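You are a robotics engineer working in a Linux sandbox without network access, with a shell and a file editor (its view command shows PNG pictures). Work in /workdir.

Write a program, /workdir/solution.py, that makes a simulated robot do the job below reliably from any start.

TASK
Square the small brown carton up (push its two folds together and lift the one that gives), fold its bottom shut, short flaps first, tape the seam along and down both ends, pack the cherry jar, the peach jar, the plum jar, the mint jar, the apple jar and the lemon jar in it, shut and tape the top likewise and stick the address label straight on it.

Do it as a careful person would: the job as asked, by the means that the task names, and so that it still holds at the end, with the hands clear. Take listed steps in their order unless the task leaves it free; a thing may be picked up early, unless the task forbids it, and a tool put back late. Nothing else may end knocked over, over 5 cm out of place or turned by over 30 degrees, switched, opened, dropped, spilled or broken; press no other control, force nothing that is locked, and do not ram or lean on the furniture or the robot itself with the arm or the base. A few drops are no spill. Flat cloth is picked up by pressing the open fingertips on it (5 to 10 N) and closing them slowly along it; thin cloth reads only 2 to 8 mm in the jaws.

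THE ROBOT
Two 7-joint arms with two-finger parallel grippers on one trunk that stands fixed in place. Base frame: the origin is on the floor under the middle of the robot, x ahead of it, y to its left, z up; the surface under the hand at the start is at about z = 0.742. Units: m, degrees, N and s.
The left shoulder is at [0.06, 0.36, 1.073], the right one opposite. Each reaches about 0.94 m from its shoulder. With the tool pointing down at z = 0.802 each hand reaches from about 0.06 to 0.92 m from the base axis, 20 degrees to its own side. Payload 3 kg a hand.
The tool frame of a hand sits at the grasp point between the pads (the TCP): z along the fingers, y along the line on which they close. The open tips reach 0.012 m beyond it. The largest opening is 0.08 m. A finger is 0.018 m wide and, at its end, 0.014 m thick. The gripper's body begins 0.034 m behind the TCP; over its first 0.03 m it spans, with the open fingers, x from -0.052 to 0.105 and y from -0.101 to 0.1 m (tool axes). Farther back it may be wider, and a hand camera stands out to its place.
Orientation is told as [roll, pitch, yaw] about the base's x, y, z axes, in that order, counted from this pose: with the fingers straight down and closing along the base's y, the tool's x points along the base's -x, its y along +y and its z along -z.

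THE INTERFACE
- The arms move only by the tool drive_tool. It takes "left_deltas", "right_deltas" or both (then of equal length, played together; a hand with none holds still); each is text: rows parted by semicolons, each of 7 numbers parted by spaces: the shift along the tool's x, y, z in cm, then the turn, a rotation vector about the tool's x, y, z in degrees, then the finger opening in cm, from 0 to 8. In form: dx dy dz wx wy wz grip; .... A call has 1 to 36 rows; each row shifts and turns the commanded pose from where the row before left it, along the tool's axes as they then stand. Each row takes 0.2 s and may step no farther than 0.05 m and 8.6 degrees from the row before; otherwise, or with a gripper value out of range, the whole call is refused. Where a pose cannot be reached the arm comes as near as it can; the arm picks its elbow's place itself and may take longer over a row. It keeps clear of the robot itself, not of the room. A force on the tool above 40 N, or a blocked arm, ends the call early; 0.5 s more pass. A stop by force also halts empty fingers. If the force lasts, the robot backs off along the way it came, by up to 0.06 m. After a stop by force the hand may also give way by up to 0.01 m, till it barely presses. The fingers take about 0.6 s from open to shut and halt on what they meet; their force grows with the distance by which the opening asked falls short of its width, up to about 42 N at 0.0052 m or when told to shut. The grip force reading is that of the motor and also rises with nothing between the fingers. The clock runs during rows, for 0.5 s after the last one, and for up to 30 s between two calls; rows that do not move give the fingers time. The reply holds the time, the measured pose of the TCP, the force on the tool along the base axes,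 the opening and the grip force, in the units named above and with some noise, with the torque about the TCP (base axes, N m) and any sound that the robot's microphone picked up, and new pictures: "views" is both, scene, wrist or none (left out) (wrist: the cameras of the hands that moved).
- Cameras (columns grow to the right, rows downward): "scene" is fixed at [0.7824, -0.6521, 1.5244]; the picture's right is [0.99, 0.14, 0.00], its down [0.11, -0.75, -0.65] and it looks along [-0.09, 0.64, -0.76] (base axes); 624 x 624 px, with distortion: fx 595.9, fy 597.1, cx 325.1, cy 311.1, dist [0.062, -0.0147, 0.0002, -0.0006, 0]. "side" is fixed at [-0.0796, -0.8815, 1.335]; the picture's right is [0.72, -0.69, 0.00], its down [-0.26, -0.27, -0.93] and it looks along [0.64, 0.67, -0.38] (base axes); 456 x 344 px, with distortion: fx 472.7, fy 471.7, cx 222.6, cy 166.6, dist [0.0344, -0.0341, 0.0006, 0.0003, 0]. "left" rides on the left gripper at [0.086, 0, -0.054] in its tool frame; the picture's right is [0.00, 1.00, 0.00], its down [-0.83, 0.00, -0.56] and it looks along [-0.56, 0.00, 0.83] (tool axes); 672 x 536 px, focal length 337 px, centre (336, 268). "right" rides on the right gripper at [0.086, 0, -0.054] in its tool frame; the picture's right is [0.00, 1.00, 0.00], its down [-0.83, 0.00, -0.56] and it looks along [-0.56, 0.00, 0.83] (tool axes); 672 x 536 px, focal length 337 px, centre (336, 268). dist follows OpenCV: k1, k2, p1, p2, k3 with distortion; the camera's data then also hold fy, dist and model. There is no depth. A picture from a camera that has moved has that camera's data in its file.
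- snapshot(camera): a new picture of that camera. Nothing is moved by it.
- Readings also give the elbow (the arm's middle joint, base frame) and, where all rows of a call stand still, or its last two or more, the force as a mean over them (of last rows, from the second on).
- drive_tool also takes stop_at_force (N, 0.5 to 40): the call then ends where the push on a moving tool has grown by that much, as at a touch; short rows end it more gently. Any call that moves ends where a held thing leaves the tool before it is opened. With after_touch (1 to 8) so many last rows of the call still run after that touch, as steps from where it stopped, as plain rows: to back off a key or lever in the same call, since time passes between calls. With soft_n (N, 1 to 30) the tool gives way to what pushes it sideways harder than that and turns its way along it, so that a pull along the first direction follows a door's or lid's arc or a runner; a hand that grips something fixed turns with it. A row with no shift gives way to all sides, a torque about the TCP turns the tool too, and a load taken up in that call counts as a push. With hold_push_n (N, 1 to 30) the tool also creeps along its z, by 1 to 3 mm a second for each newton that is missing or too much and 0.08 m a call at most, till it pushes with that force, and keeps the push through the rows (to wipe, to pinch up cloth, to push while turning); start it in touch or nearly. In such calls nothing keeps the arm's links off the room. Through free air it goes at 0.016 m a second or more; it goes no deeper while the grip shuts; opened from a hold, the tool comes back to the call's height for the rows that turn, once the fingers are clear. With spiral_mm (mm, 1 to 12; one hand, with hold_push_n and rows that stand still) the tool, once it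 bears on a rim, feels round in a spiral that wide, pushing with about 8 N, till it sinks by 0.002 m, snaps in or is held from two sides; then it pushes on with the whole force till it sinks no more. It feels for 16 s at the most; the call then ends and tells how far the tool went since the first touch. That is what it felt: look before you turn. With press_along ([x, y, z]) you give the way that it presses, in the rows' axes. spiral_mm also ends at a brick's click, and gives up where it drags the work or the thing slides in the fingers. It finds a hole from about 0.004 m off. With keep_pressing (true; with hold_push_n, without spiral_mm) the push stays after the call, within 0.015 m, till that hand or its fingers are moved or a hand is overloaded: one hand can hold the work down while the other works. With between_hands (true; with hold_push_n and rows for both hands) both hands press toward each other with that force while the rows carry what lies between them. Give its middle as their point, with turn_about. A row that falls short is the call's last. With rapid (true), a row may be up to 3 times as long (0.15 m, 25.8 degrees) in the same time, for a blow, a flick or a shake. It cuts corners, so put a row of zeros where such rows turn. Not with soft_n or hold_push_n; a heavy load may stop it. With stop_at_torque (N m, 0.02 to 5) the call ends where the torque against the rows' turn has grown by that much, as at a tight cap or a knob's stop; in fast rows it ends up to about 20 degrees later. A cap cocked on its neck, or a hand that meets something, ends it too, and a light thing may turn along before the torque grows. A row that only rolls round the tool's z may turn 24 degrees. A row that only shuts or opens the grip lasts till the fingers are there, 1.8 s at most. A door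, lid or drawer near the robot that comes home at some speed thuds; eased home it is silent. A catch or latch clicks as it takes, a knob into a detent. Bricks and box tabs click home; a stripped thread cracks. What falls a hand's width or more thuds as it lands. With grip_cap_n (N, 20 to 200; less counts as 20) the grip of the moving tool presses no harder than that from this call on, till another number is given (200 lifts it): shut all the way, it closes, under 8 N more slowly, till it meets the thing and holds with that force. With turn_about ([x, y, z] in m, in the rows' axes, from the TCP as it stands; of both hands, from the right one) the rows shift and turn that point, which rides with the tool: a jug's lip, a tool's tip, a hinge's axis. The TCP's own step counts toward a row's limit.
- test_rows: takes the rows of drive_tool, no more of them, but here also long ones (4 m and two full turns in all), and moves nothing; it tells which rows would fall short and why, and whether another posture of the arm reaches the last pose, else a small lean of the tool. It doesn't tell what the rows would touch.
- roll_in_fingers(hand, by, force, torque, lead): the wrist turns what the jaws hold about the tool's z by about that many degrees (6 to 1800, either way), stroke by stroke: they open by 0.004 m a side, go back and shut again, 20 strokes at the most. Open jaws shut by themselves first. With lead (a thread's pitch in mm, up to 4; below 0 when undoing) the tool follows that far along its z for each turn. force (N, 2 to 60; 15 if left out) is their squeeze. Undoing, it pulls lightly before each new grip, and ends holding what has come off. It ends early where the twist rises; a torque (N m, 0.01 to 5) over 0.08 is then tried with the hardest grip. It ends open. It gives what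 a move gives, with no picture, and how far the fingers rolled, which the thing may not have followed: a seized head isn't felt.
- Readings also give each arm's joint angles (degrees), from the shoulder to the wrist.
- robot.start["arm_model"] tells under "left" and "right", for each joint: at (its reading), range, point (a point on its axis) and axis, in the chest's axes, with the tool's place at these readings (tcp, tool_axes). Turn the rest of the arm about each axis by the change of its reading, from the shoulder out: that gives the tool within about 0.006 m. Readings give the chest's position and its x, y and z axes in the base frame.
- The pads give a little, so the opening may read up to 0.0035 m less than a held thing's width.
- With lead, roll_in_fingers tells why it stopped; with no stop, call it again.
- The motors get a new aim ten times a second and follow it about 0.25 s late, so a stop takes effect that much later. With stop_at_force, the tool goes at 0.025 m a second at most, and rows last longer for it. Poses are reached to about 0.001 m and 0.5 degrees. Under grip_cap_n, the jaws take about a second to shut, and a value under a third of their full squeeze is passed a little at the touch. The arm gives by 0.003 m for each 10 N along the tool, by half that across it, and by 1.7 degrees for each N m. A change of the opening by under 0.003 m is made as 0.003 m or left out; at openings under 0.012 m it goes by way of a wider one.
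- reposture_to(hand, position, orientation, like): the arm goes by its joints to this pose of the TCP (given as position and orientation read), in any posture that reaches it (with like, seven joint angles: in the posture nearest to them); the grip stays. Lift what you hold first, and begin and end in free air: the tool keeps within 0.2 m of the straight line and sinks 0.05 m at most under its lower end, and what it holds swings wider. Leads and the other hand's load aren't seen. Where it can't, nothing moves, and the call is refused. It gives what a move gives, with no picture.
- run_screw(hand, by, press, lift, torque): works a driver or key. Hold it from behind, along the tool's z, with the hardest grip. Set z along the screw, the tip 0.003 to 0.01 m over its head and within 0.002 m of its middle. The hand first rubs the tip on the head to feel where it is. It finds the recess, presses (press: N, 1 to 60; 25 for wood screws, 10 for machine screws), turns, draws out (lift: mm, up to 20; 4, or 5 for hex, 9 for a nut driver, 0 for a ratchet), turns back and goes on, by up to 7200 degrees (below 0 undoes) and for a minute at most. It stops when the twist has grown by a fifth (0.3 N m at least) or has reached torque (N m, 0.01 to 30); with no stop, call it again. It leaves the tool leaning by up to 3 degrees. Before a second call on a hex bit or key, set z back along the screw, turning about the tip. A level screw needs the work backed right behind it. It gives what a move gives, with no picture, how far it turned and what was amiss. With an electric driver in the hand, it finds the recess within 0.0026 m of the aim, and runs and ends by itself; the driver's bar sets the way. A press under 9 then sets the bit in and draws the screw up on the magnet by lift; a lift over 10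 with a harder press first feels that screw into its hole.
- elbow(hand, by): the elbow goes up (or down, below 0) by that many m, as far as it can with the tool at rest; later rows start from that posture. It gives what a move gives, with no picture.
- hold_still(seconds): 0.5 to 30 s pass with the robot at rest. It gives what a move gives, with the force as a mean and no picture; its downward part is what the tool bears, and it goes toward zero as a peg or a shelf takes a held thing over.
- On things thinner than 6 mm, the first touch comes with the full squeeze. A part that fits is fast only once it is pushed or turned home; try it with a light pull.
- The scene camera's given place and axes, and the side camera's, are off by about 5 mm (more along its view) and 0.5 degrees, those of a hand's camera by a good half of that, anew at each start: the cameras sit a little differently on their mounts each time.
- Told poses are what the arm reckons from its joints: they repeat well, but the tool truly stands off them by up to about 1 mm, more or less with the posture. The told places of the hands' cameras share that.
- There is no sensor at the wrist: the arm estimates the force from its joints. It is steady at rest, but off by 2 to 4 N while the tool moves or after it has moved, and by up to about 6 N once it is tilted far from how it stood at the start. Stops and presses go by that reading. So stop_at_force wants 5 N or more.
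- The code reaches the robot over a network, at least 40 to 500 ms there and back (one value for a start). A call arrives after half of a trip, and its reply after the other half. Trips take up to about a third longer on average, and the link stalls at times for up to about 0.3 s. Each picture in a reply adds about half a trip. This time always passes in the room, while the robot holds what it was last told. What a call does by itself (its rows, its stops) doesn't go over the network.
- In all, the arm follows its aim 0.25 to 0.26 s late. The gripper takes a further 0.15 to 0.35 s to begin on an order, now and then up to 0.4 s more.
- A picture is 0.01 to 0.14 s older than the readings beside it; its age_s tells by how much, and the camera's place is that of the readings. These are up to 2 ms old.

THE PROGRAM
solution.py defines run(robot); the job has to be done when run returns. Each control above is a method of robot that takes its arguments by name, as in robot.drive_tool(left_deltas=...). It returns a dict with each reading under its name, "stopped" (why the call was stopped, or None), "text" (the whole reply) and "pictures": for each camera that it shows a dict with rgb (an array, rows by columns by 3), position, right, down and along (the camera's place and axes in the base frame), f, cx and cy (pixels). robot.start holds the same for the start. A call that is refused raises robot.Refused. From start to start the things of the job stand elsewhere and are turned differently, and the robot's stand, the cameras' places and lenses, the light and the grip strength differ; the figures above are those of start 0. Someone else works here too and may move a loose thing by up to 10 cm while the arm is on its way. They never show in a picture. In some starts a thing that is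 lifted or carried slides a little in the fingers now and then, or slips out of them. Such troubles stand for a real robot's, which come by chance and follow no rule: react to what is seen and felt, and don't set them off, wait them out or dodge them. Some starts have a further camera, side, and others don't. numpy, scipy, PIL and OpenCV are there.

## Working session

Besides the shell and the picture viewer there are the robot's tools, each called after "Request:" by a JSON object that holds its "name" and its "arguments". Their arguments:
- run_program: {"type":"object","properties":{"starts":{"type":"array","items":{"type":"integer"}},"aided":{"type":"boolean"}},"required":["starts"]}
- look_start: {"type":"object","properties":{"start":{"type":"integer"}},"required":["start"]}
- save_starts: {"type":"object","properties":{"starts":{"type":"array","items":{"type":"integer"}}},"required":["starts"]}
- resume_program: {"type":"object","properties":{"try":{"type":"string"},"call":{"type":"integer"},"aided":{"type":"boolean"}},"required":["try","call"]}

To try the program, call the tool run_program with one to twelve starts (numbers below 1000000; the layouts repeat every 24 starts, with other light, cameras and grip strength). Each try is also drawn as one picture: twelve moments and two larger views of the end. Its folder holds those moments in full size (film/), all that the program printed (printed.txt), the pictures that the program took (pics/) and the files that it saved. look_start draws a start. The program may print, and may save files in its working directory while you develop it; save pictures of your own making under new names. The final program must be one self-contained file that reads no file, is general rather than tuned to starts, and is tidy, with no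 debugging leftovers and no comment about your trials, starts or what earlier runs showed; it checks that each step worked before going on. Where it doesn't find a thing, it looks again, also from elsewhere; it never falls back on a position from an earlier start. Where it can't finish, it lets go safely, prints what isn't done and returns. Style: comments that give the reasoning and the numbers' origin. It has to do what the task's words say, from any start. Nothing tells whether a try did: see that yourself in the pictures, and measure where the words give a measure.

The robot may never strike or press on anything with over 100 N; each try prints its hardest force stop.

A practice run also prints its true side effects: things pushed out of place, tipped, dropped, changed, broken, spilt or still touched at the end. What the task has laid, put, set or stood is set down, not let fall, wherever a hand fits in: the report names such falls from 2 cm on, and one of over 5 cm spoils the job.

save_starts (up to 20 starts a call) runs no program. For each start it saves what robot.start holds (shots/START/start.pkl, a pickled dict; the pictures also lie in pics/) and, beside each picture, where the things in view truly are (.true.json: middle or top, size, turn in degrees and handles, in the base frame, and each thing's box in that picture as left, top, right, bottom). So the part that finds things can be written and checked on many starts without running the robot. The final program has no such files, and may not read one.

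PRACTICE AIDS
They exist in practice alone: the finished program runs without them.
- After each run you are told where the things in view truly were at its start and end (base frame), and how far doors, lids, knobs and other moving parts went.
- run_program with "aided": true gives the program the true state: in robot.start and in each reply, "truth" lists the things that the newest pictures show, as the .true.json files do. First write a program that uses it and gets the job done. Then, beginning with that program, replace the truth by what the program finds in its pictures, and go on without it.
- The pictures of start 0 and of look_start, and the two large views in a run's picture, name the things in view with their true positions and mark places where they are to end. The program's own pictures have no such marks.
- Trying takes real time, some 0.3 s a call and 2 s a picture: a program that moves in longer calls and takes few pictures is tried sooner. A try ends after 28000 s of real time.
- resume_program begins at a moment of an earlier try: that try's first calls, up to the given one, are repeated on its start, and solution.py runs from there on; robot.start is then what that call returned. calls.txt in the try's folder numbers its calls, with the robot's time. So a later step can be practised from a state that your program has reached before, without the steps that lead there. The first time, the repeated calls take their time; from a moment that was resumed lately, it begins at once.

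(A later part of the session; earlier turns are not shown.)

```bash
cd /workdir && rm -rf src_122 && cp -r src src_122 && sed -n 1,545p src/f_job.py
```

```text
# ---------------------------------------------------------------- the job

# Survey stations: x, distance to each side, z, yaw (camera outward), roll (outward), pitch.
STATIONS = ((0.70, 0.225, 1.05, 0, 0, 0), (0.68, 0.225, 1.05, 0, 0, 22), (0.70, 0.27, 1.04, 90, 15, 0))
# Where the jars go, in the task's order: a, n, the hand's yaw and lean, and the side to which the jar is
# then pushed. The hand cannot reach the corners, and the middle ones go first, while there is room for it.
SLOTS = ((0, -0.027, -50, 0, 0), (0, 0.027, -50, 0, 0), (0.05, 0.015, 0, 5, 1),
         (0.05, -0.015, 0, 5, 0), (-0.05, -0.015, 180, 5, -1), (-0.05, 0.015, 180, 5, 0))
# Postures with the right hand at the carton's near end and the left one at its far end, the elbows apart.
NEAR_END, FAR_END = (0, 0, 35, 135, 15, 30, -6), (-5, 30, 30, 90, -5, 50, -130)
# With the elbow straight up, the left shoulder does not wind itself up to its stop while the gun goes round the carton.
GUN_ALOFT = (5, 14, 0, 95, 0, 90, -170)
# For the label the right elbow swings out and the forearm turns over; by way of HALF_OVER the hand stays high.
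LABEL_POSTURE = (-70, 70, 63, 122, -150, 36, 0)
HALF_OVER = Pose((0.62, -0.25, 1.06), down(95, -35, -75), 8), (-70, 0, 94, 137, -102, 59, 30)


class Job:
    def __init__(self, robot):
        self.arms, self.room = Arms(robot), Room()
        self.flat, self.angle = None, 2.0  # the lying carton and how far it is open
        self.work = None                   # where it is to stand
        self.box, self.skew = None, 0.0    # the standing carton and how far it is out of square
        self.spread = (-85, -85)           # the angles at which its long flaps rest
        self.packed = []                   # the places of the jars in it
        self.gun_home = None               # where the tape gun lay, while it is away from there
        self.hold = None                   # how it sits in the fingers, while it is held

    def withdraw(self, *hands):
        """Up, and back to the hand's own side."""
        for hand in hands:
            self.arms.go(hand, self.arms.aim[hand].raised_to(0.98))
            y = min(self.work.origin[1] + 0.38 * SIDE[hand], self.room.wall - 0.22)
            self.arms.repose(hand, Pose((0.52, y, 1.07), DOWN, 8))

    def flank(self):
        """Both hands over the standing carton's sides, cameras outward. The one nearer its middle goes first."""
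        box = self.box
        for hand in sorted(HANDS, key=lambda hand: abs(box.local(self.arms.aim[hand].place)[1])):
            self.arms.repose(hand, Pose(box.at(0, 0.14 * SIDE[hand], 0.16), box.down(-90 * SIDE[hand]), 8))

    # ------------------------------------------------------------ finding things

    def survey(self):
        arms = self.arms
        views = [arms.view(hand, arms.reply["pictures"][hand]) for hand in HANDS]
        for hand in HANDS:  # the readings are rounded; from here on the aims are known exactly
            arms.repose(hand, arms.aim[hand], arms.reply[hand + "_joint angles"])
        # The carton lies where both hands reach; the stations are laid round it.
        middle = locate(views, lying_outline, cardness, TABLE, (0.69, 0.03, 0), (0.12, 0.15), 24)[0].origin[1]
        for shift in (vec(0, 0, 0), vec(-0.06, 0.03, 0.03), vec(0.02, -0.04, -0.03)):
            for x, across, z, yaw, roll, pitch in STATIONS:
                arms.both(lambda hand: [Pose(shift + (x, middle - 0.02 + SIDE[hand] * across, z),
                                             down(-SIDE[hand] * yaw, SIDE[hand] * roll, pitch), 8)], wait=1)
                views += arms.look(*HANDS)
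            missing = self.read_room(views, middle)
            if not missing:
                return self.choose_work_place()
            views = views[-2 * len(STATIONS):]
        raise Trouble("not found: " + ", ".join(missing))

    def read_room(self, views, middle):
        """Finds everything in the survey's pictures and returns what is missing."""
        room = self.room
        lids = name_jars(gather_lids(views, (0.76, middle), (0.25, 0.55)), list(JAR_TINTS))
        self.arms.mounts = fit_mounts([group for group in lids.values() if len(group) > 1])
        for view in views:
            view.remount(self.arms.mounts[view.hand])
        room.jars = {name: lid_place(group) for name, group in lids.items()}
        # The gun is looked for left of the carton, the label's feeder right of it and the leaflet behind it.
        fits = {"carton": locate(views, lying_outline, cardness, TABLE, (0.69, middle, 0), 0.13, 24),
                "tape gun": locate(views, gun_outline, redness, GUN_Z, (0.7, middle + 0.35, 0), 0.16, 36, *HANDLE_FIT),
                "label": locate(views, label_outline, whiteness, LABEL_Z, (0.78, middle - 0.36, 0), 0.19, 42),
                "leaflet": locate(views, leaflet_outline, greyness, TABLE, (0.87, middle, 0), (0.06, 0.1), 6)}
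        self.flat, room.gun, room.label, room.leaflet = (frame for frame, _, _ in fits.values())
        room.front, right, room.wall = table_edges(views, middle)
        room.right = min(right, room.label.origin[1] - 0.06)  # the feeder stands on the table
        return [name for name, (_, _, share) in fits.items() if share < 0.35] + [
            name + " jar" for name in JAR_TINTS if len(lids.get(name, ())) < 2]

    def choose_work_place(self):
        """At the table's edge and turned by 20 degrees, both arms get round the carton, the gun too.

        Of those places it takes the one nearest the middle that leaves the hands clear of gun and feeder.
        """
        def merit(box):
            poses = [fold_pose(box, hand, -88) + 0.025 * SIDE[hand] * box.left for hand in HANDS]
            poses += [clamp_pose(hand, box.at(-0.068, 0, 0.05), box.heading, 0, -0.025) for hand in HANDS]
            poses += [fold_pose(box, "right", 90), rim_pose(box, 0, -0.068, 38),
                      clamp_pose("right", box.origin + (0.07, 0, 0.084), 10, 90, -0.01)]
            free = min(self.room.room_for(pose, self.room.jars) for pose in poses)
            return min(free, 0.015) - 0.02 * abs(box.origin[1] - 0.02)

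        places = [Frame(self.room.front + 0.068, y, 20, UPRIGHT) for y in np.arange(-0.01, 0.131, 0.01)]
        self.work = max(places, key=merit)

    def find_lying(self, views, angles, spread):
        """Fits the lying carton, which is open by about one of these angles."""
        fits = [locate(views, lying_outline, cardness, TABLE, self.flat.pose, 0.12, 18, [angle], [spread])
                for angle in angles]
        flat, (angle,), share = max(fits, key=lambda fit: fit[2])
        if share > 0.4:
            self.flat, self.angle = flat, angle
        return share > 0.4

    def look_at_lying(self, angles, spread):
        """Both cameras look in from above the folds."""
        arms = self.arms
        for shift in (0, -0.05, 0.04):
            flat = self.flat
            arms.together({hand: [arms.aim[hand].raised_to(0.93)] for hand in HANDS})
            poses = {"left": Pose(flat.at(shift, 0.15, 0.24), flat.down(-90), 8),
                     "right": Pose(flat.at(shift, -0.17, 0.24), flat.down(0, 15), 8)}
            for hand in sorted(HANDS, key=lambda hand: abs(flat.local(arms.aim[hand].place)[1])):
                arms.repose(hand, poses[hand])
            arms.together({hand: [pose] for hand, pose in poses.items()})
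            views = arms.look(*HANDS)
            self.room.notice_jars(views, flat.origin[:2], (0.22, 0.42))
            if self.find_lying(views, angles, spread):
                return
        raise Trouble("the lying carton is not to be seen")

    def find_box(self, views, flaps):
        """Fits the standing carton, its long flaps at about these angles. Returns their angles, or None."""
        skew, spread = (0, 0.1) if max(flaps) > 60 else (self.skew, 3)  # shut flaps hold it square
        box, (*angles, skew), share = locate(views, top_outline, cardness, self.box.origin[2], self.box.pose, 0.12, 15,
                                             [*flaps, skew], [8, 8, spread])
        if share < 0.4:
            return None
        self.box, self.skew = box, skew
        return angles

    def side_views(self, failure, hands=HANDS, lift=0.0):
        """The hands' cameras look in from the sides, from another place each time that they are asked."""
        for a, h in ((0, 0.15), (-0.04, 0.2), (0.04, 0.18)):
            box = self.box
            self.arms.together({hand: [Pose(box.at(a, 0.13 * SIDE[hand], h + lift), box.down(-90 * SIDE[hand]), 8)]
                                for hand in hands}, wait=1)
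            yield self.arms.look(*hands)
        raise Trouble(failure)

    def look_at_box(self, flaps, hands=HANDS):
        looks = self.side_views("the standing carton is not to be seen", hands)
        return next(filter(None, (self.find_box(views, flaps) for views in looks)))

    def look_at_open_box(self, lean):
        """Makes sure that the carton stands square, with its flaps up. From high up the fingers hide none of them."""
        self.flank()
        for views in self.side_views("the carton is not seen to stand open and square", lift=0.08):
            box, (_, skew), share = locate(views, rim_outline, cardness, self.box.origin[2], self.box.pose, 0.12, 21,
                                           [lean, 0], [4, 5])
            if share > 0.65 and abs(skew) < 8:
                self.box = box
                return

    # ------------------------------------------------------------ jars

    def hand_for(self, name):
        return "left" if self.room.jars[name][1] > self.work.origin[1] else "right"

    def keep_out(self):
        """Where the carton or the hands will come down to a jar's height before the jars are packed."""
        if self.room.carton:
            return []
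        zones = [(self.work, (-0.165, 0.165), (-0.09, 0.09)), (self.work, (-0.115, 0.125), (-0.16, 0.16)),
                 (self.work, (-0.09, -0.045), (-0.195, 0.195)),  # the cameras, when the carton is turned over
                 (self.room.gun, *OVER_HANDLE)]
        if self.box is None:
            zones += [(self.flat, (-FLAT_DEPTH, FLAT_DEPTH), (-FOLD, FOLD)),
                      (self.flat, (-0.101, 0.101), (0, FOLD + 0.08)),             # the left hand's body
                      (self.flat, (-0.025, 0.025), (-FOLD - 0.1, FOLD + 0.165))]  # its camera, and the right hand
        return zones

    def in_the_way(self, lid, margin=0.006):
        return any(outside(lid, *zone) < JAR_R + margin for zone in self.keep_out())

    def packable(self, hand, name, lid):
        return all(self.room.jar_grip(hand, name, lid, [PACK_GRIP], [lean]) for lean in (0, 5))

    def must_move(self, name):
        """Whether a jar can be taken and is in the way, or has a better place where an upright hand gets at it."""
        hand, lid = self.hand_for(name), self.room.jars[name]
        if not self.in_the_way(lid) and self.packable(hand, name, lid):
            return False
        grip = self.room.any_grip(hand, name, *PARKING)
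        return bool(grip and self.free_spot(hand, name, *grip[1:3], self.in_the_way(lid)))

    def clear_the_table(self):
        """Near jars go first, which makes room for a hand that leans over to the far ones."""
        jars = self.room.jars
        for _ in range(2 * len(JAR_TINTS)):
            name = next(filter(self.must_move, sorted(jars, key=lambda name: jars[name][0])), None)
            if not name:
                break
            self.carry(name, self.set_aside)
        if any(self.in_the_way(lid, 0) for lid in jars.values()):
            raise Trouble("the jars cannot be cleared away")

    def carry(self, name, errand, *details):
        """Runs an errand with a jar and tells whether it got there. One that slips out is found and stood up."""
        arms, hand = self.arms, self.hand_for(name)
        if arms.aim[other(hand)].place[2] < 1.05:
            self.withdraw(other(hand))
        with suppress(Slipped):
            errand(hand, name, *details)
            return True
        left_at = arms.aim[hand].place
        for _ in range(5):
            try:
                fallen = self.look_below(hand, name, left_at)
                if not fallen:
                    return False
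                with suppress(Slipped):
                    self.stand_up(hand, name, fallen)
                left_at = arms.aim[hand].place
            except Cramped:  # it may lie beside a flap or under it, so the carton gives way
                if not (self.room.carton and self.shove_carton(hand, -FLAP * SIDE[hand])):
                    break
                self.withdraw(other(hand))
        raise Trouble(f"the {name} jar slipped out and does not get back on its foot")

    def look_below(self, hand, name, place):
        """Finds a jar that left the hand at a place. Returns its Frame if it lies on its side."""
        arms, views, sightings = self.arms, [], []
        below = self.room.jars[name] = vec(*place[:2], TABLE + JAR_H)
        arms.go(hand, arms.aim[hand].raised_to(TRANSIT), arms.aim[hand].raised_to(TRANSIT + 0.05).opened(8))
        for yaw in (0, -90, 20, -60):
            arms.repose(hand, Pose((min(below[0], 0.75), below[1], TRANSIT + 0.08), down(yaw * SIDE[hand]), 8))
            views += arms.look(hand)
            if name in self.room.notice_jars(views[-1:], below[:2], 0.2, self.is_packed):
                # A lying jar's label can pass for a lid, but not at the same place from two sides.
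                if any(norm(self.room.jars[name] - lid) < 0.004 for lid in sightings):
                    return None
                sightings.append(self.room.jars[name])
        fallen = find_fallen_jar(views, name, below, 0.2)
        if fallen and self.room.in_carton(fallen.origin):
            raise Trouble(f"the {name} jar slipped out and lies on its side in the carton")
        if not fallen and not sightings:
            raise Cramped(f"the {name} jar is not to be seen")
        return fallen

    def stand_up(self, hand, name, fallen):
        """Lays a fallen jar where there is room, grips it anew leaning toward its lid, and leans the other way.

        The hand keeps off the table up to 31 degrees. That is enough: a jar settles upright from a tilt of up to 39.
        """
        # Jaws that stand nearly across the jar turn it into line.
        if grip := self.straddle(hand, name, fallen.at(0.006, 0), fallen.heading, 16, JAR_OPEN + 0.4):
            tip = -31 * np.sign(cos(grip[0] - fallen.heading))
            width, settings = 2 * JAR_R, [(grip[1], LYING_GRIP, tip), (-tip, TILTED_GRIP, -tip)]
        # One that has rolled up against something is taken by its ends, and for now only laid elsewhere.
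        elif grip := self.straddle(hand, name, fallen.origin, fallen.heading + 90, 5, 8):
            width, settings = JAR_H, [(grip[1], LYING_GRIP, grip[1])]
        else:
            raise Cramped(f"the {name} jar lies where there is no room for the hand")
< truncated lines 258-284 >
...spot, 0.012)]
        endways = height == LYING_GRIP and self.holds_jar(hand, JAR_H)  # the next grip is then square to this one
        for space, final in [(0.022, True), (0.012, True)] + [(0.008, False)] * at_need:
            for spot in spots:
                if room.clearance(spot + circle(JAR_R, 12) - JAR_H * Z, [name]) > space:
                    grip = room.jar_grip(hand, name, spot, [height], [lean])
                    if grip and endways and not room.lying_grip(hand, name, spot, grip[0] + 90, 5, 8):
                        continue
                    if grip and (not final or self.packable(hand, name, spot)):
                        return spot, grip[0]
        return None

    def swing_to(self, hand, place, yaw, lean, **options):
        """Moves an upright hand, turning it the way round that its last joint allows and keeping it within reach."""
        start, way = self.arms.aim[hand], []
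        goal = upright_grip(place, yaw, lean, start.grip)
        twist = yaw_of(hand, goal) - yaw_of(hand, start)
        tilt = Rotation.from_matrix(start.axes.T @ turn(Z, -twist) @ goal.axes).as_rotvec()
        for share in np.arange(1, 6) / 6:
            axes = turn(Z, share * twist) @ start.axes @ Rotation.from_rotvec(share * tilt).as_matrix()
            pose = Pose(start.place + share * (goal.place - start.place), axes, start.grip)
            way.append(pose - 1.2 * max(0.012 - spare_reach(hand, pose), 0) * turn(Z, bearing(hand, pose.place)) @ X)
        self.arms.go(hand, *way, goal, **options)

    def take_jar(self, hand, name, heights, leans):
        """Looks at the jar from close above, grips it and lifts it. Returns the grip's lean and height."""
        arms, room, hover = self.arms, self.room, 0.06
        for _ in range(8):
            arms.go(hand, arms.aim[hand].raised_to(TRANSIT).opened(JAR_OPEN))
            lid, grip = room.jars[name], room.any_grip(hand, name, heights, leans)
            if not grip:
                raise Cramped(f"no way to grip the {name} jar")
            yaw, lean, height, way_out = grip
            try:
                self.swing_to(hand, vec(*lid[:2], TRANSIT) + way_out, yaw, lean)
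                arms.go(hand, upright_grip(lid + hover * Z + way_out, yaw, lean, JAR_OPEN), step=0.03, wait=1)
            except Trouble:  # the arm has wound itself up or met something
                self.withdraw(hand)
            else:
                seen = name in room.notice_jars(arms.look(hand), lid[:2], 0.14, self.is_packed)
                if not seen:  # from higher up it sees more
                    room.jars[name], hover = room.former.pop(name, lid), min(hover + 0.08, 0.25)
                    continue
                if hover > 0.15 or norm(room.jars[name] - lid) > 0.008:
                    hover = 0.06
                    continue
                if self.lift_jar(hand, upright_grip(room.jars[name] + height * Z, yaw, lean, JAR_OPEN), way_out):
                    return lean, height
            leans = [each for each in leans if each != lean] or leans
        raise Cramped(f"the {name} jar cannot be picked up")

    def lift_jar(self, hand, pose, way_out):
        """Tells whether the jar came along. If not, the hand gets clear of it."""
        arms, clear = self.arms, pose + way_out
        with suppress(Trouble):  # a finger that meets the lid stops the hand
            arms.go(hand, clear.raised_to(TABLE + JAR_H + 0.025), clear, pose, step=0.012, wait=1)
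            arms.set_grip(hand, 0, grip_cap_n=200)
            if self.holds_jar(hand):
                arms.go(hand, *[each.opened(0) for each in (pose + 0.003 * Z, clear + 0.003 * Z, clear + 0.02 * Z)],
                        step=0.01)
            if self.holds_jar(hand):
                return True
        with suppress(Trouble):  # it rises as it opens, since the fingertips may rest on the lid
            arms.go(hand, arms.aim[hand].opened(JAR_OPEN) + 0.005 * Z, wait=2)
            arms.go(hand, clear.raised_to(arms.aim[hand].place[2]), clear + 0.05 * Z, step=0.012)
        return False

    def holds_jar(self, hand, width=2 * JAR_R):
        return abs(self.arms.opening(hand) - width) < 0.006

    def is_packed(self, place):
        return any(norm(self.box.local(place)[:2] - slot) < 0.025 for slot in self.packed)

    def set_aside(self, hand, name):
        lean, height = self.take_jar(hand, name, *PARKING)
        self.set_down(hand, name, lean, height, lean)
        self.arms.go(hand, self.arms.aim[hand].raised_to(TRANSIT), step=0.025)

    def set_down(self, hand, name, lean, height, lean_after):
        """Lowers the held jar onto a free place. The hand stays round it, open."""
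        arms = self.arms
        found = self.free_spot(hand, name, lean_after, height, True)
        if not found:
            raise Trouble(f"no room for the {name} jar")
        spot, yaw = found
        # The jar's foot passes over the feeder, or over the spread flaps.
        carry = (UPRIGHT + 0.03 if self.room.carton else LABEL_Z + 0.015) + JAR_H + height
        arms.go(hand, arms.aim[hand].raised_to(carry), step=0.03)
        self.swing_to(hand, vec(*spot[:2], carry), yaw, lean, step=0.03)
        pose = upright_grip(spot + height * Z, yaw, lean, 0)
        arms.go(hand, pose + 0.02 * Z, pose + 0.01 * Z, step=0.02)
        arms.creep(hand, pose)
        arms.set_grip(hand, JAR_OPEN)
        arms.go(hand, upright_grip(pose.place, yaw, lean_after, JAR_OPEN), swing=5)
        self.room.jars[name] = spot

    # ------------------------------------------------------------ squaring up

    def square_up(self):
        """Pushes the folds together and lifts the right one, whose hinge lies higher, till the walls stand upright."""
        # The fingers' edges are set at the two hinges; a carton that stays flat is tried a little higher or lower.
        for left, right in ((0.0034, 0.0095), (0.0027, 0.0085), (0.0042, 0.0105), (0.0027, 0.0105)):
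            for _ in range(3):
                self.clear_the_table()
                self.look_at_lying([self.angle], 0.1 if self.angle < 5 else 6)
                if not any(map(self.in_the_way, self.room.jars.values())):
                    break
            risen = True
            with suppress(Trouble):  # after a stop by force the cameras tell how far it got
                risen = self.open_by_folds({"left": left, "right": right})
            apart = 0.02 * self.flat.left
            self.arms.both(lambda hand: [self.arms.aim[hand] + SIDE[hand] * apart + 0.005 * Z], step=0.006)
            if risen:
                self.look_at_lying(range(4, 45, 8), 4)
                if self.angle > 18:
                    return
        raise Trouble("the carton stays flat")

    def open_by_folds(self, heights):
        arms, flat = self.arms, self.flat

        def follow(angles, push, **options):
            poses = [squeeze_poses(flat, angle, push(angle), heights) for angle in angles]
            arms.both(lambda hand: [pose[hand] for pose in poses], wait=1, **options)

        beside = squeeze_poses(flat, 2, -0.015, heights)
        arms.both(lambda hand: [beside[hand].raised_to(0.9), beside[hand] + 0.015 * Z], step=0.03)
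        follow([2], lambda angle: -0.015, step=0.004)
        follow([2], lambda angle: 0.012, step=0.004)  # about 22 N

        def push(angle):
            return np.interp(angle, [8, 20, 40], [0.012, 0.006, 0.002])

        follow(range(4, 35, 2), push, step=0.01)
        # If the walls have risen, the folds are now 0.345 m apart; a carton that lifts like a plank keeps its 0.36.
        span = norm(arms.reading("left").world(vec(-0.009, 0, TIP)) - arms.reading("right").world(vec(0, -0.04, TIP)))
        opened = span < 0.351
        if opened:
            follow([*range(36, 50, 2), *range(50, 58), *range(58, 93, 2)], push, step=0.01)  # at 54 it meets the lump
            follow([92], lambda angle: -0.012, step=0.003)  # the hook gets off the wall's top before it sinks
            follow(range(89, 19, -3), lambda angle: -0.012, step=0.02)
        else:
            follow(range(32, 1, -3), push, step=0.01)
        return opened

    def stand_bottom_up(self):
        """Stands the carton on its top flaps and opens it past square, since its creases spring back by 48 degrees."""
        arms, flat = self.arms, self.flat
        self.withdraw("right")
        # The upper wall's bottom flap is pinched in line with the carton's balance point.
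        offset = -HALF_W * cos(self.angle)
        crease = flat.at(-WALL_H / 2, FOLD - HALF_L + offset, 0.0055 + 2 * HALF_W * sin(self.angle))

        def carrying(place, dip, grip=0):
            return Pose(place, flat.down(-90, PINCH_TWIST, dip - 90), grip)

        # The hand dips by 25 degrees to keep its body off the table. The carton gives way by 6 mm as the flap bends up.
        pinch = carrying(crease + (PINCH - 0.006) * (Z * sin(20) - flat.along * cos(20)), 25, 8)
        ready = pinch - 0.05 * flat.along
        arms.repose("left", carrying(ready.place + 0.14 * Z, 90))
        arms.go("left", carrying(ready.place + 0.1 * Z, 50, 8), ready + 0.03 * Z, ready)
        arms.go("left", pinch, step=0.015, wait=1)
        self.pinch_flap("left")

        def hanging(dip):
            """The carton is above the jars by the time that it swings out of the place where it lay."""
            free = np.interp(dip, [25, 64], [0.015, JAR_H + 0.012])
            hangs = (PINCH + WALL_H + FLAP) * sin(dip) + 0.09 * cos(dip)
            return carrying(vec(*pinch.place[:2], TABLE + free + hangs), dip)

        box = Frame(*self.work.pose, BOTTOM_UP)
        angle = 39  # it was opened to 88, and off its side its weight no longer holds it shut
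        stand = shear_pose(box, "left", angle, offset, 0)
        arms.go("left", *map(hanging, range(25, 91, 13)), stand + (JAR_H + 0.016) * Z, stand + 0.02 * Z,
                step=0.025, swing=6)
        arms.go("left", stand - 0.003 * Z, step=0.004, wait=2)
        reach = np.clip(arms.reading("left").place[2] - BOTTOM_UP, PINCH - 0.004, PINCH + 0.01)
        self.box = box

        offsets = {"left": offset, "right": -0.02}  # away from the sharp corner, where a finger would not fit in

        def shear(angles, lean=22, hands=HANDS, **options):
            arms.together({hand: [shear_pose(box, hand, each, offsets[hand], lean, reach) for each in angles]
                           for hand in hands}, **options)

        shear([angle], 10, ["left"], swing=5)  # any more and the stiff crease would tip the carton
        pinch = shear_pose(box, "right", angle, offsets["right"], 14, reach).opened(6.6)
        arms.repose("right", pinch + 0.08 * Z - 0.03 * box.left)
        arms.go("right", pinch + 0.045 * Z, pinch, step=0.015, wait=1)
        self.pinch_flap("right")
        # The corners stop at 135 degrees; then the flaps begin to twist the fingers open.
        shear(np.linspace(angle, 128, 20), wait=1)
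        pinched = sum(map(arms.opening, HANDS))
        for each in range(137, 153, 3):
            shear([each], wait=2)
            if sum(map(arms.opening, HANDS)) > pinched + 0.001:
                break
        shear([each], wait=25)  # the set grows for some seconds
        shear(np.linspace(each, 88, 13))
        shear([88], lean=18, wait=1)
        for hand in ("right", "left"):
            arms.set_grip(hand, 4)
        arms.both(lambda hand: [arms.aim[hand] + 0.07 * Z + 0.04 * SIDE[hand] * box.left], step=0.025)

    def pinch_flap(self, hand):
        self.arms.set_grip(hand, 0, grip_cap_n=25)
        if not 0.0015 < self.arms.opening(hand) < 0.012:
            raise Trouble("the fingers missed the flap")

    # ------------------------------------------------------------ folding

    def splay(self, lean):
        """Bends the long flaps, which now lean out by lean, to 150 degrees. From there they spring back to level."""
        self.look_at_open_box(lean)
        arms, box = self.arms, self.box
        arms.make_fists()
        arms.both(lambda hand: [splay_pose(box, hand, 12) + 0.06 * Z, splay_pose(box, hand, 12)], step=0.025)
        arms.both(lambda hand: [splay_pose(box, hand, angle) for angle in range(0, -151, -10)], wait=8)
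        arms.both(lambda hand: [splay_pose(box, hand, angle) for angle in range(-135, -59, 15)]
                  + [splay_pose(box, hand, -60) + 0.08 * Z])
        self.spread = self.look_at_box((-85, -85))
        if max(self.spread) > -60:
            raise Trouble("a long flap does not stay out of the way")

    def crease_short_flaps(self, deepest):
        """Overbends both at once, so that the carton stays put, and tells whether they gave. They spring back to 60."""
        arms, creasing, gave = self.arms, partial(crease_pose, self.box, self.skew), False
        arms.repose("right", creasing("right", -24) + 0.1 * Z, NEAR_END)
        arms.repose("left", creasing("left", -24) + 0.1 * Z, FAR_END)
        arms.make_fists()
        with suppress(Jolted):  # in a carton that is pushed askew they jam on the walls; let go, it springs back
            arms.both(lambda hand: [creasing(hand, -24) + 0.05 * Z, creasing(hand, -24)], step=0.025)
            arms.both(lambda hand: [creasing(hand, angle) for angle in np.linspace(0, deepest, 12)], wait=12)
            arms.both(lambda hand: [creasing(hand, angle) for angle in (*range(deepest, 30, -15), 30)])
            gave = True
        arms.both(lambda hand: [arms.aim[hand] + 0.1 * Z])
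        self.spread = self.look_at_box(self.spread)
        return gave

    def fold_shut(self, deepest):
        """Short flaps first, then the long ones. The right hand is left holding both of these down."""
        if not any(self.crease_short_flaps(deepest) for _ in range(3)):
            raise Trouble("the short flaps do not fold")

        # The right fingers hold both short flaps down on the wall's edge, which also anchors the carton.
        arms, box = self.arms, self.box
        hold = rim_pose(box, 0, -0.079, 10)
        arms.together({"left": [Pose(box.at(-0.02, 0.2, 0.15), box.down(-90, -30), 8)], "right": [hold + 0.1 * Z]})
        arms.go("right", hold + 0.05 * Z, hold + 0.004 * Z, step=0.015, wait=2)
        arms.press("right", -Z, 0.006)
        self.fold_long_flap("left", self.spread[0], 0.006)
        arms.go("right", hold + 0.05 * Z - 0.02 * box.left)
        _, rest = self.look_at_box((90, self.spread[1]), ["right"])

        # Now the left hand is the anchor. It stands up on its pads meanwhile, or the carton would tip.
        anchor = [rim_pose(self.box, -0.025, 0.04, lean) - 0.006 * Z for lean in (40, 30, 20, 10)]
        arms.go("left", *anchor, swing=5)
        _, rest = self.look_at_box((90, rest), ["right"])  # the pads may have drawn it along
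        box = self.box
        self.fold_long_flap("right", rest, 0.003)
        arms.go("left", *anchor[::-1], swing=5)
        # The right hand turns about its near finger till the far one lies on the left flap, and frees the left hand.
```

```bash
cd /workdir && n=$(grep -n "def turn_over" src/f_job.py | cut -d: -f1); sed -n "$((n+8)),\$p" src/f_job.py
```

```text
        def clamp(*stages, **options):
            arms.both(lambda hand: [clamp_pose(hand, *stage) for stage in stages], **options)

        for hand, like in (("left", (15, 25, 0, 125, 120, 70, -160)), ("right", (-10, 45, 20, 90, 65, 85, -130))):
            arms.repose(hand, clamp_pose(hand, start + 0.15 * Z, box.heading, 0, -0.04), like)
        clamp((start, box.heading, 0, -0.025), (start, box.heading, 0, -0.008), step=0.025)
        clamp((start, box.heading, 0, 0.005), step=0.003, wait=2)  # about 9 N
        arc = []
        for roll in np.linspace(0, 90, 13):
            place = start + (lying - start) * roll / 90
            place[2] = TABLE + 0.02 + (lying[2] - TABLE) * sin(roll) + rim * cos(roll)
            arc.append((place, box.heading + (heading - box.heading) * roll / 90, roll, 0.005))
        clamp(*arc, step=0.02)
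        clamp((lying, heading, 90, 0.005), step=0.005, wait=2)
        clamp((lying, heading, 90, -0.006), step=0.004)
        clamp((lying + 0.02 * Z, heading, 90, -0.03), (lying + 0.12 * Z, heading, 90, -0.05))
        self.withdraw("right")

        def carrying(place, yaw, roll, grip=0):
            return Pose(place, turn(Z, yaw) @ down(180, 0, roll - 90), grip)

        ahead = turn(Z, heading)
        pinch = carrying(lying + ahead @ vec(0.022 - rim, HALF_W, -0.058), heading, 0, 4)
        arms.repose("left", Pose((0.48, work.origin[1] + 0.18, 1.08), down(-90), 4))
        arms.repose("left", pinch + ahead @ vec(-0.08, 0.02, 0.12), (50, 32, 0, 135, -120, 85, -14))
        arms.go("left", pinch - 0.05 * ahead[:, 0], pinch, step=0.02, wait=1)
        self.pinch_flap("left")
        stand, arc = work.at(0.01, HALF_W, FLAP - 0.022), []
        for roll in np.linspace(0, 90, 13):
            place = pinch.place + (stand - pinch.place) * roll / 90
            place[2] = TABLE + 0.025 + (pinch.place[2] - TABLE) * cos(roll) + (stand[2] - TABLE) * sin(roll)
            arc.append(carrying(place, heading + (work.heading - heading) * roll / 90, roll))
        arms.go("left", *arc, step=0.02)
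        arms.go("left", carrying(stand, work.heading, 90), step=0.006, wait=2)
        arms.set_grip("left", 3)
        arms.shift("left", 0.1 * Z)
        self.box = work

    # ------------------------------------------------------------ packing

    def pack(self):
        self.room.carton = self.box
        for name, slot in zip(JAR_TINTS, SLOTS):
            hand = self.hand_for(name)
            self.get_in(name, slot)
            self.shove_carton(hand, 0)
        self.flank()
        views = []
        for pair in self.side_views("not all the jars are seen to stand in the carton"):
            views += pair
            self.spread = self.find_box(pair, self.spread) or self.spread
            lids = gather_lids(views, self.box.origin[:2], 0.13, TABLE + 1.5 * CARD + JAR_H)
            if sum(self.room.in_carton(lid_place(group)) for group in lids) >= len(SLOTS):
                self.room.carton = None
                return

    def get_in(self, name, slot):
        for _ in range(5):
            with suppress(Cramped):
                if self.carry(name, self.pack_jar, *slot):
                    return
                continue
            try:  # it was moved to where only a leaning hand gets it,
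                self.carry(name, self.set_aside)
            except Cramped:  # or under a flap, so the carton gives way by a flap's width
                self.shove_carton(self.hand_for(name), -FLAP * SIDE[self.hand_for(name)])
        raise Trouble(f"the {name} jar does not get into the carton")

    def shove_carton(self, hand, offset):
        """Draws the open carton sideways by the inside of a long wall, till it stands that far left of its place.

        Tells whether it had to be moved.
        """
        arms, box = self.arms, self.box
        way, yaw = offset - self.work.local(box.origin)[1], box.heading + SLOTS[0][2]
        if abs(way) < 0.025:
            return False
        # In line with its balance point it does not turn. It weighs about as much as half a jar.
        a = sum(a for a, _ in self.packed) / (len(self.packed) + 0.5)
        wall = box.at(a, 0, -0.005) + np.sign(way) * box.axes @ vec(-0.006, HALF_W - 0.019, 0)  # the fingers' corner
        shift = way * self.work.left
        path = box.at(0, 0, -0.005), wall, wall + shift, box.at(0, 0, 0.01) + shift, box.at(0, 0, 0.11) + shift
        arms.go(hand, arms.aim[hand].raised_to(TRANSIT).opened(0))
        self.swing_to(hand, box.at(0, 0, 0.11), yaw, 0)
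        arms.go(hand, *[upright_grip(place, yaw, 0, 0) for place in path], step=0.008)
        self.box = Frame(*(box.origin + shift)[:2], box.heading, box.origin[2])
        self.flank()
        self.spread = self.look_at_box(self.spread)
        self.room.carton = self.box
        return True

    def pack_jar(self, hand, name, a, n, yaw, lean, push):
        arms, side = self.arms, SIDE[hand]
        self.take_jar(hand, name, [PACK_GRIP], [lean])
        del self.room.jars[name]
        box = self.box
        yaw += box.heading

        def at(a, n, h, grip=0):
            return upright_grip(box.at(a, n, h), yaw, lean, grip)

        # The jar comes in from the side, between the short flaps. At the ends the floor is two cards thick.
        low = TABLE + (2 * CARD if a else CARD) + JAR_H + PACK_GRIP - UPRIGHT
        arms.go(hand, arms.aim[hand].raised_to(TRANSIT), step=0.03)
        self.swing_to(hand, box.at(0.9 * a, 0.17 * side, 0.11), yaw, lean)
        arms.go(hand, at(0.9 * a, n, 0.11), at(a, n, 0.06), wait=1)
        arms.go(hand, at(a, n, low + 0.006), step=0.012, wait=1)
        arms.go(hand, at(a, n, low), step=0.003, wait=2)
        if not self.holds_jar(hand):
            raise Slipped(name)
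        arms.set_grip(hand, 5.4)
        arms.shift(hand, 0.025 * Z, step=0.012)
        if push:
            arms.go(hand, at(a, n - 0.045 * push, low + 0.025), at(a, n - 0.045 * push, low), step=0.012, wait=1)
            arms.go(hand, at(a, 0.0115 * push, low), step=0.005, wait=2)
            arms.go(hand, at(a, 0.005 * push, low), at(a, 0.005 * push, low + 0.03), step=0.015)
        self.packed.append(vec(a, 0.048 * push if push else n))
        arms.go(hand, at(0.8 * a, 0, 0.11, JAR_OPEN))

    # ------------------------------------------------------------ the label

    def take_label(self):
        arms, room = self.arms, self.room
        for shift in (0, -0.04, 0.02, -0.02):
            label = room.label
            arms.repose("right", Pose(label.at(shift - 0.07, 0, 0.17), label.down(), 8))
            label, _, share = locate(arms.look("right"), label_outline, whiteness, LABEL_Z, label.pose, 0.12, 21)
            if share < 0.6:
                continue
            room.label = label
            # Its near end sticks out of the feeder. It is pinched a little above its plane, so as not to lever it.
            # Without a slant the wrist would not bend far enough for a feeder that is turned to the left.
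            slant = np.clip(label.heading - bearing("right", label.origin) - 5, 0, 20)
            pinch = label_pose(label.at(LABEL_BITE - LABEL_L / 2, 0, 0.004), label.heading, slant, 3)
            arms.repose("right", *HALF_OVER)
            arms.repose("right", pinch - 0.06 * label.along + 0.12 * Z, LABEL_POSTURE)
            arms.go("right", pinch - 0.04 * label.along, pinch, step=0.02, wait=1)
            arms.set_grip("right", 1.4)
            arms.set_grip("right", 0, grip_cap_n=25)
            arms.shift("right", 0.02 * Z, step=0.005)
            arms.shift("right", 0.04 * Z + 0.01 * label.along, step=0.008)
            arms.shift("right", 0.07 * Z + 0.01 * label.along, step=0.015)
            return slant
        raise Trouble("the label is not to be seen")

    def lay_label(self, slant):
        arms, box, free = self.arms, self.box, LABEL_L - LABEL_BITE

        def laying(h, back=0.0, grip=0):
            """The label hangs at 46 degrees. Its far end lands first, and the hand sinks round that end."""
            chord = free - np.interp(h, [0.018, 0.05], [0.0025, 0.0005])
            a = LABEL_L / 2 - np.sqrt(chord ** 2 - min(h, 0.07) ** 2)
            return label_pose(box.at(a - back, LABEL_N, CARD / 2 + h), box.heading, slant, grip)

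        arms.go("right", laying(0.13), laying(0.09), step=0.03, wait=2)
        arms.go("right", *map(laying, (0.07, 0.06, 0.05, 0.04, 0.03, 0.024, 0.019)), step=0.006, wait=1)
        # The glue holds on to the lower finger, which is therefore drawn out slowly, along the label.
        arms.set_grip("right", 1.2)
        arms.go("right", laying(0.019, 0.035, 1.2), step=0.004, wait=1)
        arms.go("right", label_pose(box.at(-0.12, LABEL_N, 0.14), box.heading, slant, 1.2))

    def dab_label(self):
        """From the middle outward, with about 10 N. Rubbing would drag the carton along."""
        arms, box = self.arms, self.box

        def dabbing(a, h, grip):
            return Pose(box.at(a, LABEL_N, CARD / 2 + TIP + h), box.down(), grip)

        heights = (0.012, *np.arange(0.005, -0.004, -CREEP), -0.003, -0.003, 0.012, 0.012)
        arms.repose("right", *HALF_OVER)
        arms.repose("right", dabbing(0, 0.15, 0))
        for grip in (0, 4):
            arms.go("right", dabbing(0, 0.02, grip), wait=2)
            arms.go("right", *[dabbing(0.016 * place, h, grip) for place in (0, 1, 2, 3, -1, -2, -3) for h in heights])
        arms.shift("right", 0.1 * Z)

    def stick_label(self):
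        """A label that is not on the carton afterwards may have stayed on its feeder, and is looked for there."""
        for _ in range(3):
            self.withdraw("left")
            with suppress(Slipped):
                self.lay_label(self.take_label())
                self.dab_label()
            self.arms.go("right", self.arms.aim["right"].raised_to(0.98).opened(8))
            self.flank()
            self.look_at_box((90, 90))
            label, _, share = locate(self.arms.look(*HANDS), label_outline, whiteness, UPRIGHT + CARD / 2,
                                     (*self.box.at(0, LABEL_N)[:2], self.box.heading), 0.04, 21)
            if share > 0.5:
                self.withdraw(*HANDS)
                if abs(label.heading - self.box.heading) > 5:
                    raise Trouble("the label does not lie straight")
                return
        raise Trouble("the label does not get onto the carton")

    # ------------------------------------------------------------ all of it

    def steps(self):
        return [("find the things", self.survey),
                ("square the carton up", self.square_up),
                ("stand it bottom up", self.stand_bottom_up),
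                ("spread the long bottom flaps", lambda: self.splay(11)),  # the pinching has bent them
                ("fold the bottom shut", lambda: self.fold_shut(112)),
                ("tape the bottom", self.tape),
                ("turn the carton over", self.turn_over),
                ("spread the long top flaps", lambda: self.splay(0)),
                ("pack the jars", self.pack),
                ("fold the top shut", lambda: self.fold_shut(106)),  # the jars stop the short flaps sooner
                ("tape the top", self.tape),
                ("stick the label on", self.stick_label)]

    def let_go(self):
        """Lays the gun back, lowers whatever else is held till it bears on something, and takes the hands away."""
        arms, failures = self.arms, (Trouble, self.arms.robot.Refused)
        for hand in HANDS:
            arms.aim[hand] = arms.reading(hand).opened(arms.aim[hand].grip)
        if self.hold and arms.opening("left") > GUN_HANDLE / 2:
            with suppress(*failures):
                arms.shift("left", -0.1 * arms.aim["left"].axes @ self.hold.roller, step=0.005)  # 2 cm off the carton
            with suppress(*failures):
                self.put_gun_back()
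        holding = [hand for hand in HANDS if arms.aim[hand].grip == 0 and arms.opening(hand) > 0.0015]
        with suppress(*failures):
            if holding:
                drop = min(arms.aim[hand].place[2] for hand in holding) - TABLE - 0.03
                arms.together({hand: [arms.aim[hand] - drop * Z] for hand in holding}, step=0.01, stop_at_force=6)
        for hand in HANDS:
            with suppress(*failures):
                arms.set_grip(hand, min(100 * arms.opening(hand) + 1.2, 8))
                arms.go(hand, arms.aim[hand].raised_to(1.05), step=0.015)


def run(robot):
    job = Job(robot)
    steps = job.steps()
    for index, (name, step) in enumerate(steps):
        try:
            step()
        except (Trouble, robot.Refused) as trouble:
            job.let_go()
            print(f"Stopped: {trouble}. Not done: {'; '.join(name for name, _ in steps[index:])}.")
            return
    print("The carton is packed, taped and labelled.")
    if job.gun_home:
        print("Not done: the tape gun slipped out and could not be laid back in its place.")
```

```bash
cd /workdir && ./mk final && cp solution.py final_123.py && wc -l solution.py && python3 -m pyflakes solution.py 2>&1 | head
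```

```text
2053 solution.py
python3.13: No module named pyflakes
```

Request:
{"name": "run_program", "arguments": {"starts": [223,224,225,226,227,228,229,230,231,232,233,234]}}

```text
start 223: the program ran to its end; ended at 1093 s after 569 calls; force stops 0; side effects: none; picture: runs/123_start223/film.png
truly, at the start (base frame, m): small brown carton middle [0.744, 0.189, 0.744], turned -99.0 degrees; cherry jar middle [0.65, 0.376, 0.77], turned -99.0 degrees; small brown carton inside top [0.705, 0.195, 0.82], turned -99.0 degrees; peach jar middle [0.729, 0.355, 0.77], turned -123.0 degrees; plum jar middle [0.819, 0.377, 0.77], turned 93.0 degrees; mint jar middle [0.9, -0.191, 0.77], turned 174.0 degrees; apple jar middle [0.666, -0.093, 0.77], turned -64.0 degrees; lemon jar middle [0.687, -0.248, 0.77], turned 103.0 degrees; address label middle [0.767, -0.25, 0.817], turned -87.0 degrees; small brown carton left bottom flap middle [0.67, 0.231, 0.75], turned to 0.0 degrees (shut 90.0, open 0.0); small brown carton front bottom flap middle [0.661, 0.202, 0.744], turned to 0.0 degrees (shut 90.0, open 0.0); small brown carton left wall middle [0.749, 0.218, 0.75], turned to 2.0 degrees (shut 90.0, open 0.0); small brown carton right bottom flap middle [0.636, 0.024, 0.746], turned to -0.0 degrees (shut 90.0, open 0.0); small brown carton back bottom flap middle [0.637, 0.054, 0.753], turned to 0.0 degrees (shut 90.0, open 0.0); small brown carton right wall middle [0.715, 0.011, 0.746], turned to 2.0 degrees (shut 90.0, open 0.0); small brown carton back wall middle [0.72, 0.041, 0.753], turned to 178.0 degrees (shut 90.0, open 0.0)
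truly, at the end (base frame, m): small brown carton middle [0.641, -0.041, 0.789], turned -160.0 degrees; cherry jar middle [0.622, 0.004, 0.773], turned -78.0 degrees; peach jar middle [0.604, 0.055, 0.773], turned -153.0 degrees; plum jar middle [0.644, 0.093, 0.777], turned 99.0 degrees; mint jar middle [0.665, 0.032, 0.777], turned 152.0 degrees; apple jar middle [0.584, -0.035, 0.777], turned 77.0 degrees; lemon jar middle [0.561, 0.026, 0.777], turned 173.0 degrees; address label middle [0.626, -0.002, 0.837], turned -69.0 degrees; small brown carton back wall middle [0.586, 0.102, 0.789], turned to 91.0 degrees (shut 90.0, open 0.0); small brown carton back top flap middle [0.599, 0.067, 0.835], turned to 90.2 degrees (shut 90.0, open 0.0); label feeder middle [0.793, -0.249, 0.779], turned -87.0 degrees; small brown carton front top flap middle [0.628, -0.005, 0.835], turned to 90.2 degrees (shut 90.0, open 0.0); small brown carton right top flap middle [0.549, 0.007, 0.831], turned to 89.8 degrees (shut 90.0, open 0.0); small brown carton left top flap middle [0.678, 0.054, 0.831], turned to 89.8 degrees (shut 90.0, open 0.0)
truly, parts that move: small brown carton left bottom flap turns from 90 (shut) to 0 (open) degrees: 0 at the start, 0 to 110 on the way, 89.7 at the end; small brown carton front bottom flap turns from 90 (shut) to 0 (open) degrees: 0 at the start, -148.6 to 90.3 on the way, 90 at the end; small brown carton left wall turns from 90 (shut) to 0 (open) degrees: 2 at the start, 2 to 135 on the way, 89 at the end; small brown carton right bottom flap turns from 90 (shut) to 0 (open) degrees: -0 at the start, -0 to 109.2 on the way, 89.7 at the end; small brown carton back bottom flap turns from 90 (shut) to 0 (open) degrees: 0 at the start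, -148.8 to 90.3 on the way, 90 at the end; small brown carton right wall turns from 90 (shut) to 0 (open) degrees: 2 at the start, 2 to 135 on the way, 89 at the end; small brown carton back wall turns from 90 (shut) to 0 (open) degrees: 178 at the start, 45 to 178 on the way, 91 at the end; small brown carton right top flap turns from 90 (shut) to 0 (open) degrees: -0 at the start, -0 to 103.4 on the way, 89.8 at the end
The carton is packed, taped and labelled.

start 224: the program ran to its end; ended at 964 s after 504 calls; force stops 0; side effects: none; picture: runs/123_start224/film.png
truly, at the start (base frame, m): small brown carton middle [0.67, 0.1, 0.744], turned -91.0 degrees; cherry jar middle [0.638, 0.264, 0.77], turned -98.0 degrees; small brown carton inside top [0.63, 0.101, 0.82], turned -91.0 degrees; peach jar middle [0.716, 0.28, 0.77], turned -7.0 degrees; plum jar middle [0.801, 0.249, 0.77], turned -87.0 degrees; mint jar middle [0.634, -0.266, 0.77], turned -154.0 degrees; apple jar middle [0.747, -0.244, 0.77], turned -178.0 degrees; lemon jar middle [0.819, -0.215, 0.77], turned 10.0 degrees; address label middle [0.76, -0.345, 0.817], turned -90.0 degrees; small brown carton left bottom flap middle [0.59, 0.131, 0.75], turned to 0.0 degrees (shut 90.0, open 0.0); small brown carton left wall middle [0.67, 0.13, 0.75], turned to 2.0 degrees (shut 90.0, open 0.0); small brown carton front bottom flap middle [0.586, 0.101, 0.744], turned to 0.0 degrees (shut 90.0, open 0.0); small brown carton left top flap middle [0.75, 0.129, 0.75], turned to 0.0 degrees (shut 90.0, open 0.0); label feeder middle [0.786, -0.345, 0.779], turned -90.0 degrees; small brown carton front top flap middle [0.754, 0.099, 0.744], turned to 0.0 degrees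 (shut 90.0, open 0.0); small brown carton right bottom flap middle [0.588, -0.079, 0.746], turned to -0.0 degrees (shut 90.0, open 0.0)
truly, at the end (base frame, m): small brown carton middle [0.641, -0.045, 0.789], turned -160.0 degrees; cherry jar middle [0.623, 0.003, 0.773], turned -85.0 degrees; small brown carton inside top [0.615, 0.027, 0.75], turned -160.0 degrees; peach jar middle [0.604, 0.054, 0.773], turned 6.0 degrees; plum jar middle [0.643, 0.093, 0.777], turned -58.0 degrees; mint jar middle [0.663, 0.032, 0.777], turned -165.0 degrees; apple jar middle [0.585, -0.033, 0.777], turned -49.0 degrees; lemon jar middle [0.561, 0.028, 0.777], turned -160.0 degrees; address label middle [0.626, -0.006, 0.837], turned -70.0 degrees; small brown carton back top flap middle [0.6, 0.063, 0.835], turned to 90.2 degrees (shut 90.0, open 0.0); small brown carton back wall middle [0.587, 0.099, 0.789], turned to 90.5 degrees (shut 90.0, open 0.0); label feeder middle [0.786, -0.345, 0.779], turned -90.0 degrees; red tape gun middle [0.79, 0.43, 0.771], turned 18.0 degrees; small brown carton left top flap middle [0.679, 0.05, 0.831], turned to 89.9 degrees (shut 90.0, open 0.0); small brown carton front top flap middle [0.628, -0.009, 0.835], turned to 90.2 degrees (shut 90.0, open 0.0); small brown carton right top flap middle [0.549, 0.004, 0.831], turned to 89.9 degrees (shut 90.0, open 0.0)
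truly, parts that move: small brown carton left bottom flap turns from 90 (shut) to 0 (open) degrees: 0 at the start, 0 to 109.7 on the way, 89.7 at the end; small brown carton left wall turns from 90 (shut) to 0 (open) degrees: 2 at the start, 2 to 135 on the way, 89.5 at the end; small brown carton front bottom flap turns from 90 (shut) to 0 (open) degrees: 0 at the start, -149.1 to 90.3 on the way, 90 at the end; small brown carton left top flap turns from 90 (shut) to 0 (open) degrees: 0 at the start, -1 to 103.6 on the way, 89.9 at the end; small brown carton front top flap turns from 90 (shut) to 0 (open) degrees: 0 at the start, -148.6 to 90.3 on the way, 90.2 at the end; small brown carton right bottom flap turns from 90 (shut) to 0 (open) degrees: -0 at the start, -0 to 110.3 on the way, 89.7 at the end; small brown carton right wall turns from 90 (shut) to 0 (open) degrees: 2 at the start, 2 to 135 on the way, 89.5 at the end; small brown carton right top flap turns from 90 (shut) to 0 (open) degrees: -0 at the start, -0 to 103.4 on the way, 89.9 at the end
The carton is packed, taped and labelled.

start 225: the program ran to its end; ended at 985 s after 524 calls; force stops 0; side effects: none; picture: runs/123_start225/film.png
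truly, at the start (base frame, m): small brown carton middle [0.648, 0.1, 0.744], turned -93.0 degrees; cherry jar middle [0.59, 0.269, 0.77], turned -58.0 degrees; small brown carton inside top [0.608, 0.102, 0.82], turned -93.0 degrees; peach jar middle [0.663, 0.275, 0.77], turned -178.0 degrees; plum jar middle [0.792, 0.258, 0.77], turned -112.0 degrees; mint jar middle [0.653, -0.221, 0.77], turned 56.0 degrees; apple jar middle [0.621, -0.304, 0.77], turned -119.0 degrees; lemon jar middle [0.728, -0.206, 0.77], turned 11.0 degrees; address label middle [0.754, -0.35, 0.817], turned -89.0 degrees; small brown carton right bottom flap middle [0.56, -0.076, 0.746], turned to -0.0 degrees (shut 90.0, open 0.0); small brown carton back bottom flap middle [0.557, -0.046, 0.753], turned to 0.0 degrees (shut 90.0, open 0.0); small brown carton left bottom flap middle [0.569, 0.134, 0.75], turned to 0.0 degrees (shut 90.0, open 0.0); small brown carton right wall middle [0.639, -0.08, 0.746], turned to 2.0 degrees (shut 90.0, open 0.0); small brown carton left wall middle [0.649, 0.13, 0.75], turned to 2.0 degrees (shut 90.0, open 0.0); small brown carton back wall middle [0.641, -0.05, 0.753], turned to 178.0 degrees (shut 90.0, open 0.0); small brown carton front bottom flap middle [0.564, 0.104, 0.744], turned to 0.0 degrees (shut 90.0, open 0.0)
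truly, at the end (base frame, m): small brown carton middle [0.651, -0.038, 0.789], turned -158.0 degrees; cherry jar middle [0.629, 0.008, 0.773], turned -77.0 degrees; small brown carton inside top [0.623, 0.033, 0.75], turned -158.0 degrees; peach jar middle [0.611, 0.058, 0.773], turned 155.0 degrees; mint jar middle [0.672, 0.039, 0.777], turned 72.0 degrees; apple jar middle [0.589, -0.035, 0.777], turned 78.0 degrees; lemon jar middle [0.566, 0.026, 0.777], turned -160.0 degrees; address label middle [0.635, 0.002, 0.837], turned -68.0 degrees; small brown carton back top flap middle [0.607, 0.068, 0.835], turned to 90.2 degrees (shut 90.0, open 0.0); small brown carton back wall middle [0.592, 0.104, 0.789], turned to 90.6 degrees (shut 90.0, open 0.0); label feeder middle [0.78, -0.349, 0.779], turned -89.0 degrees; red tape gun middle [0.784, 0.43, 0.771], turned 1.0 degrees; small brown carton left top flap middle [0.686, 0.058, 0.831], turned to 89.8 degrees (shut 90.0, open 0.0); small brown carton right top flap middle [0.558, 0.007, 0.831], turned to 89.8 degrees (shut 90.0, open 0.0); small brown carton front top flap middle [0.637, -0.003, 0.835], turned to 90.2 degrees (shut 90.0, open 0.0)
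truly, parts that move: small brown carton right bottom flap turns from 90 (shut) to 0 (open) degrees: -0 at the start, -0 to 109.8 on the way, 89.7 at the end; small brown carton back bottom flap turns from 90 (shut) to 0 (open) degrees: 0 at the start, -151 to 90.3 on the way, 90 at the end; small brown carton left bottom flap turns from 90 (shut) to 0 (open) degrees: 0 at the start, 0 to 109.8 on the way, 89.7 at the end; small brown carton right wall turns from 90 (shut) to 0 (open) degrees: 2 at the start, 2 to 135 on the way, 89.4 at the end; small brown carton left wall turns from 90 (shut) to 0 (open) degrees: 2 at the start, 2 to 135 on the way, 89.4 at the end; small brown carton back wall turns from 90 (shut) to 0 (open) degrees: 178 at the start, 45 to 178 on the way, 90.6 at the end; small brown carton front bottom flap turns from 90 (shut) to 0 (open) degrees: 0 at the start, -146.8 to 90.3 on the way, 90 at the end; small brown carton left top flap turns from 90 (shut) to 0 (open) degrees: 0 at the start, -1.2 to 103 on the way, 89.8 at the end
The carton is packed, taped and labelled.

start 226: the program ran to its end; ended at 1003 s after 522 calls; force stops 0; side effects: none; picture: runs/123_start226/film.png
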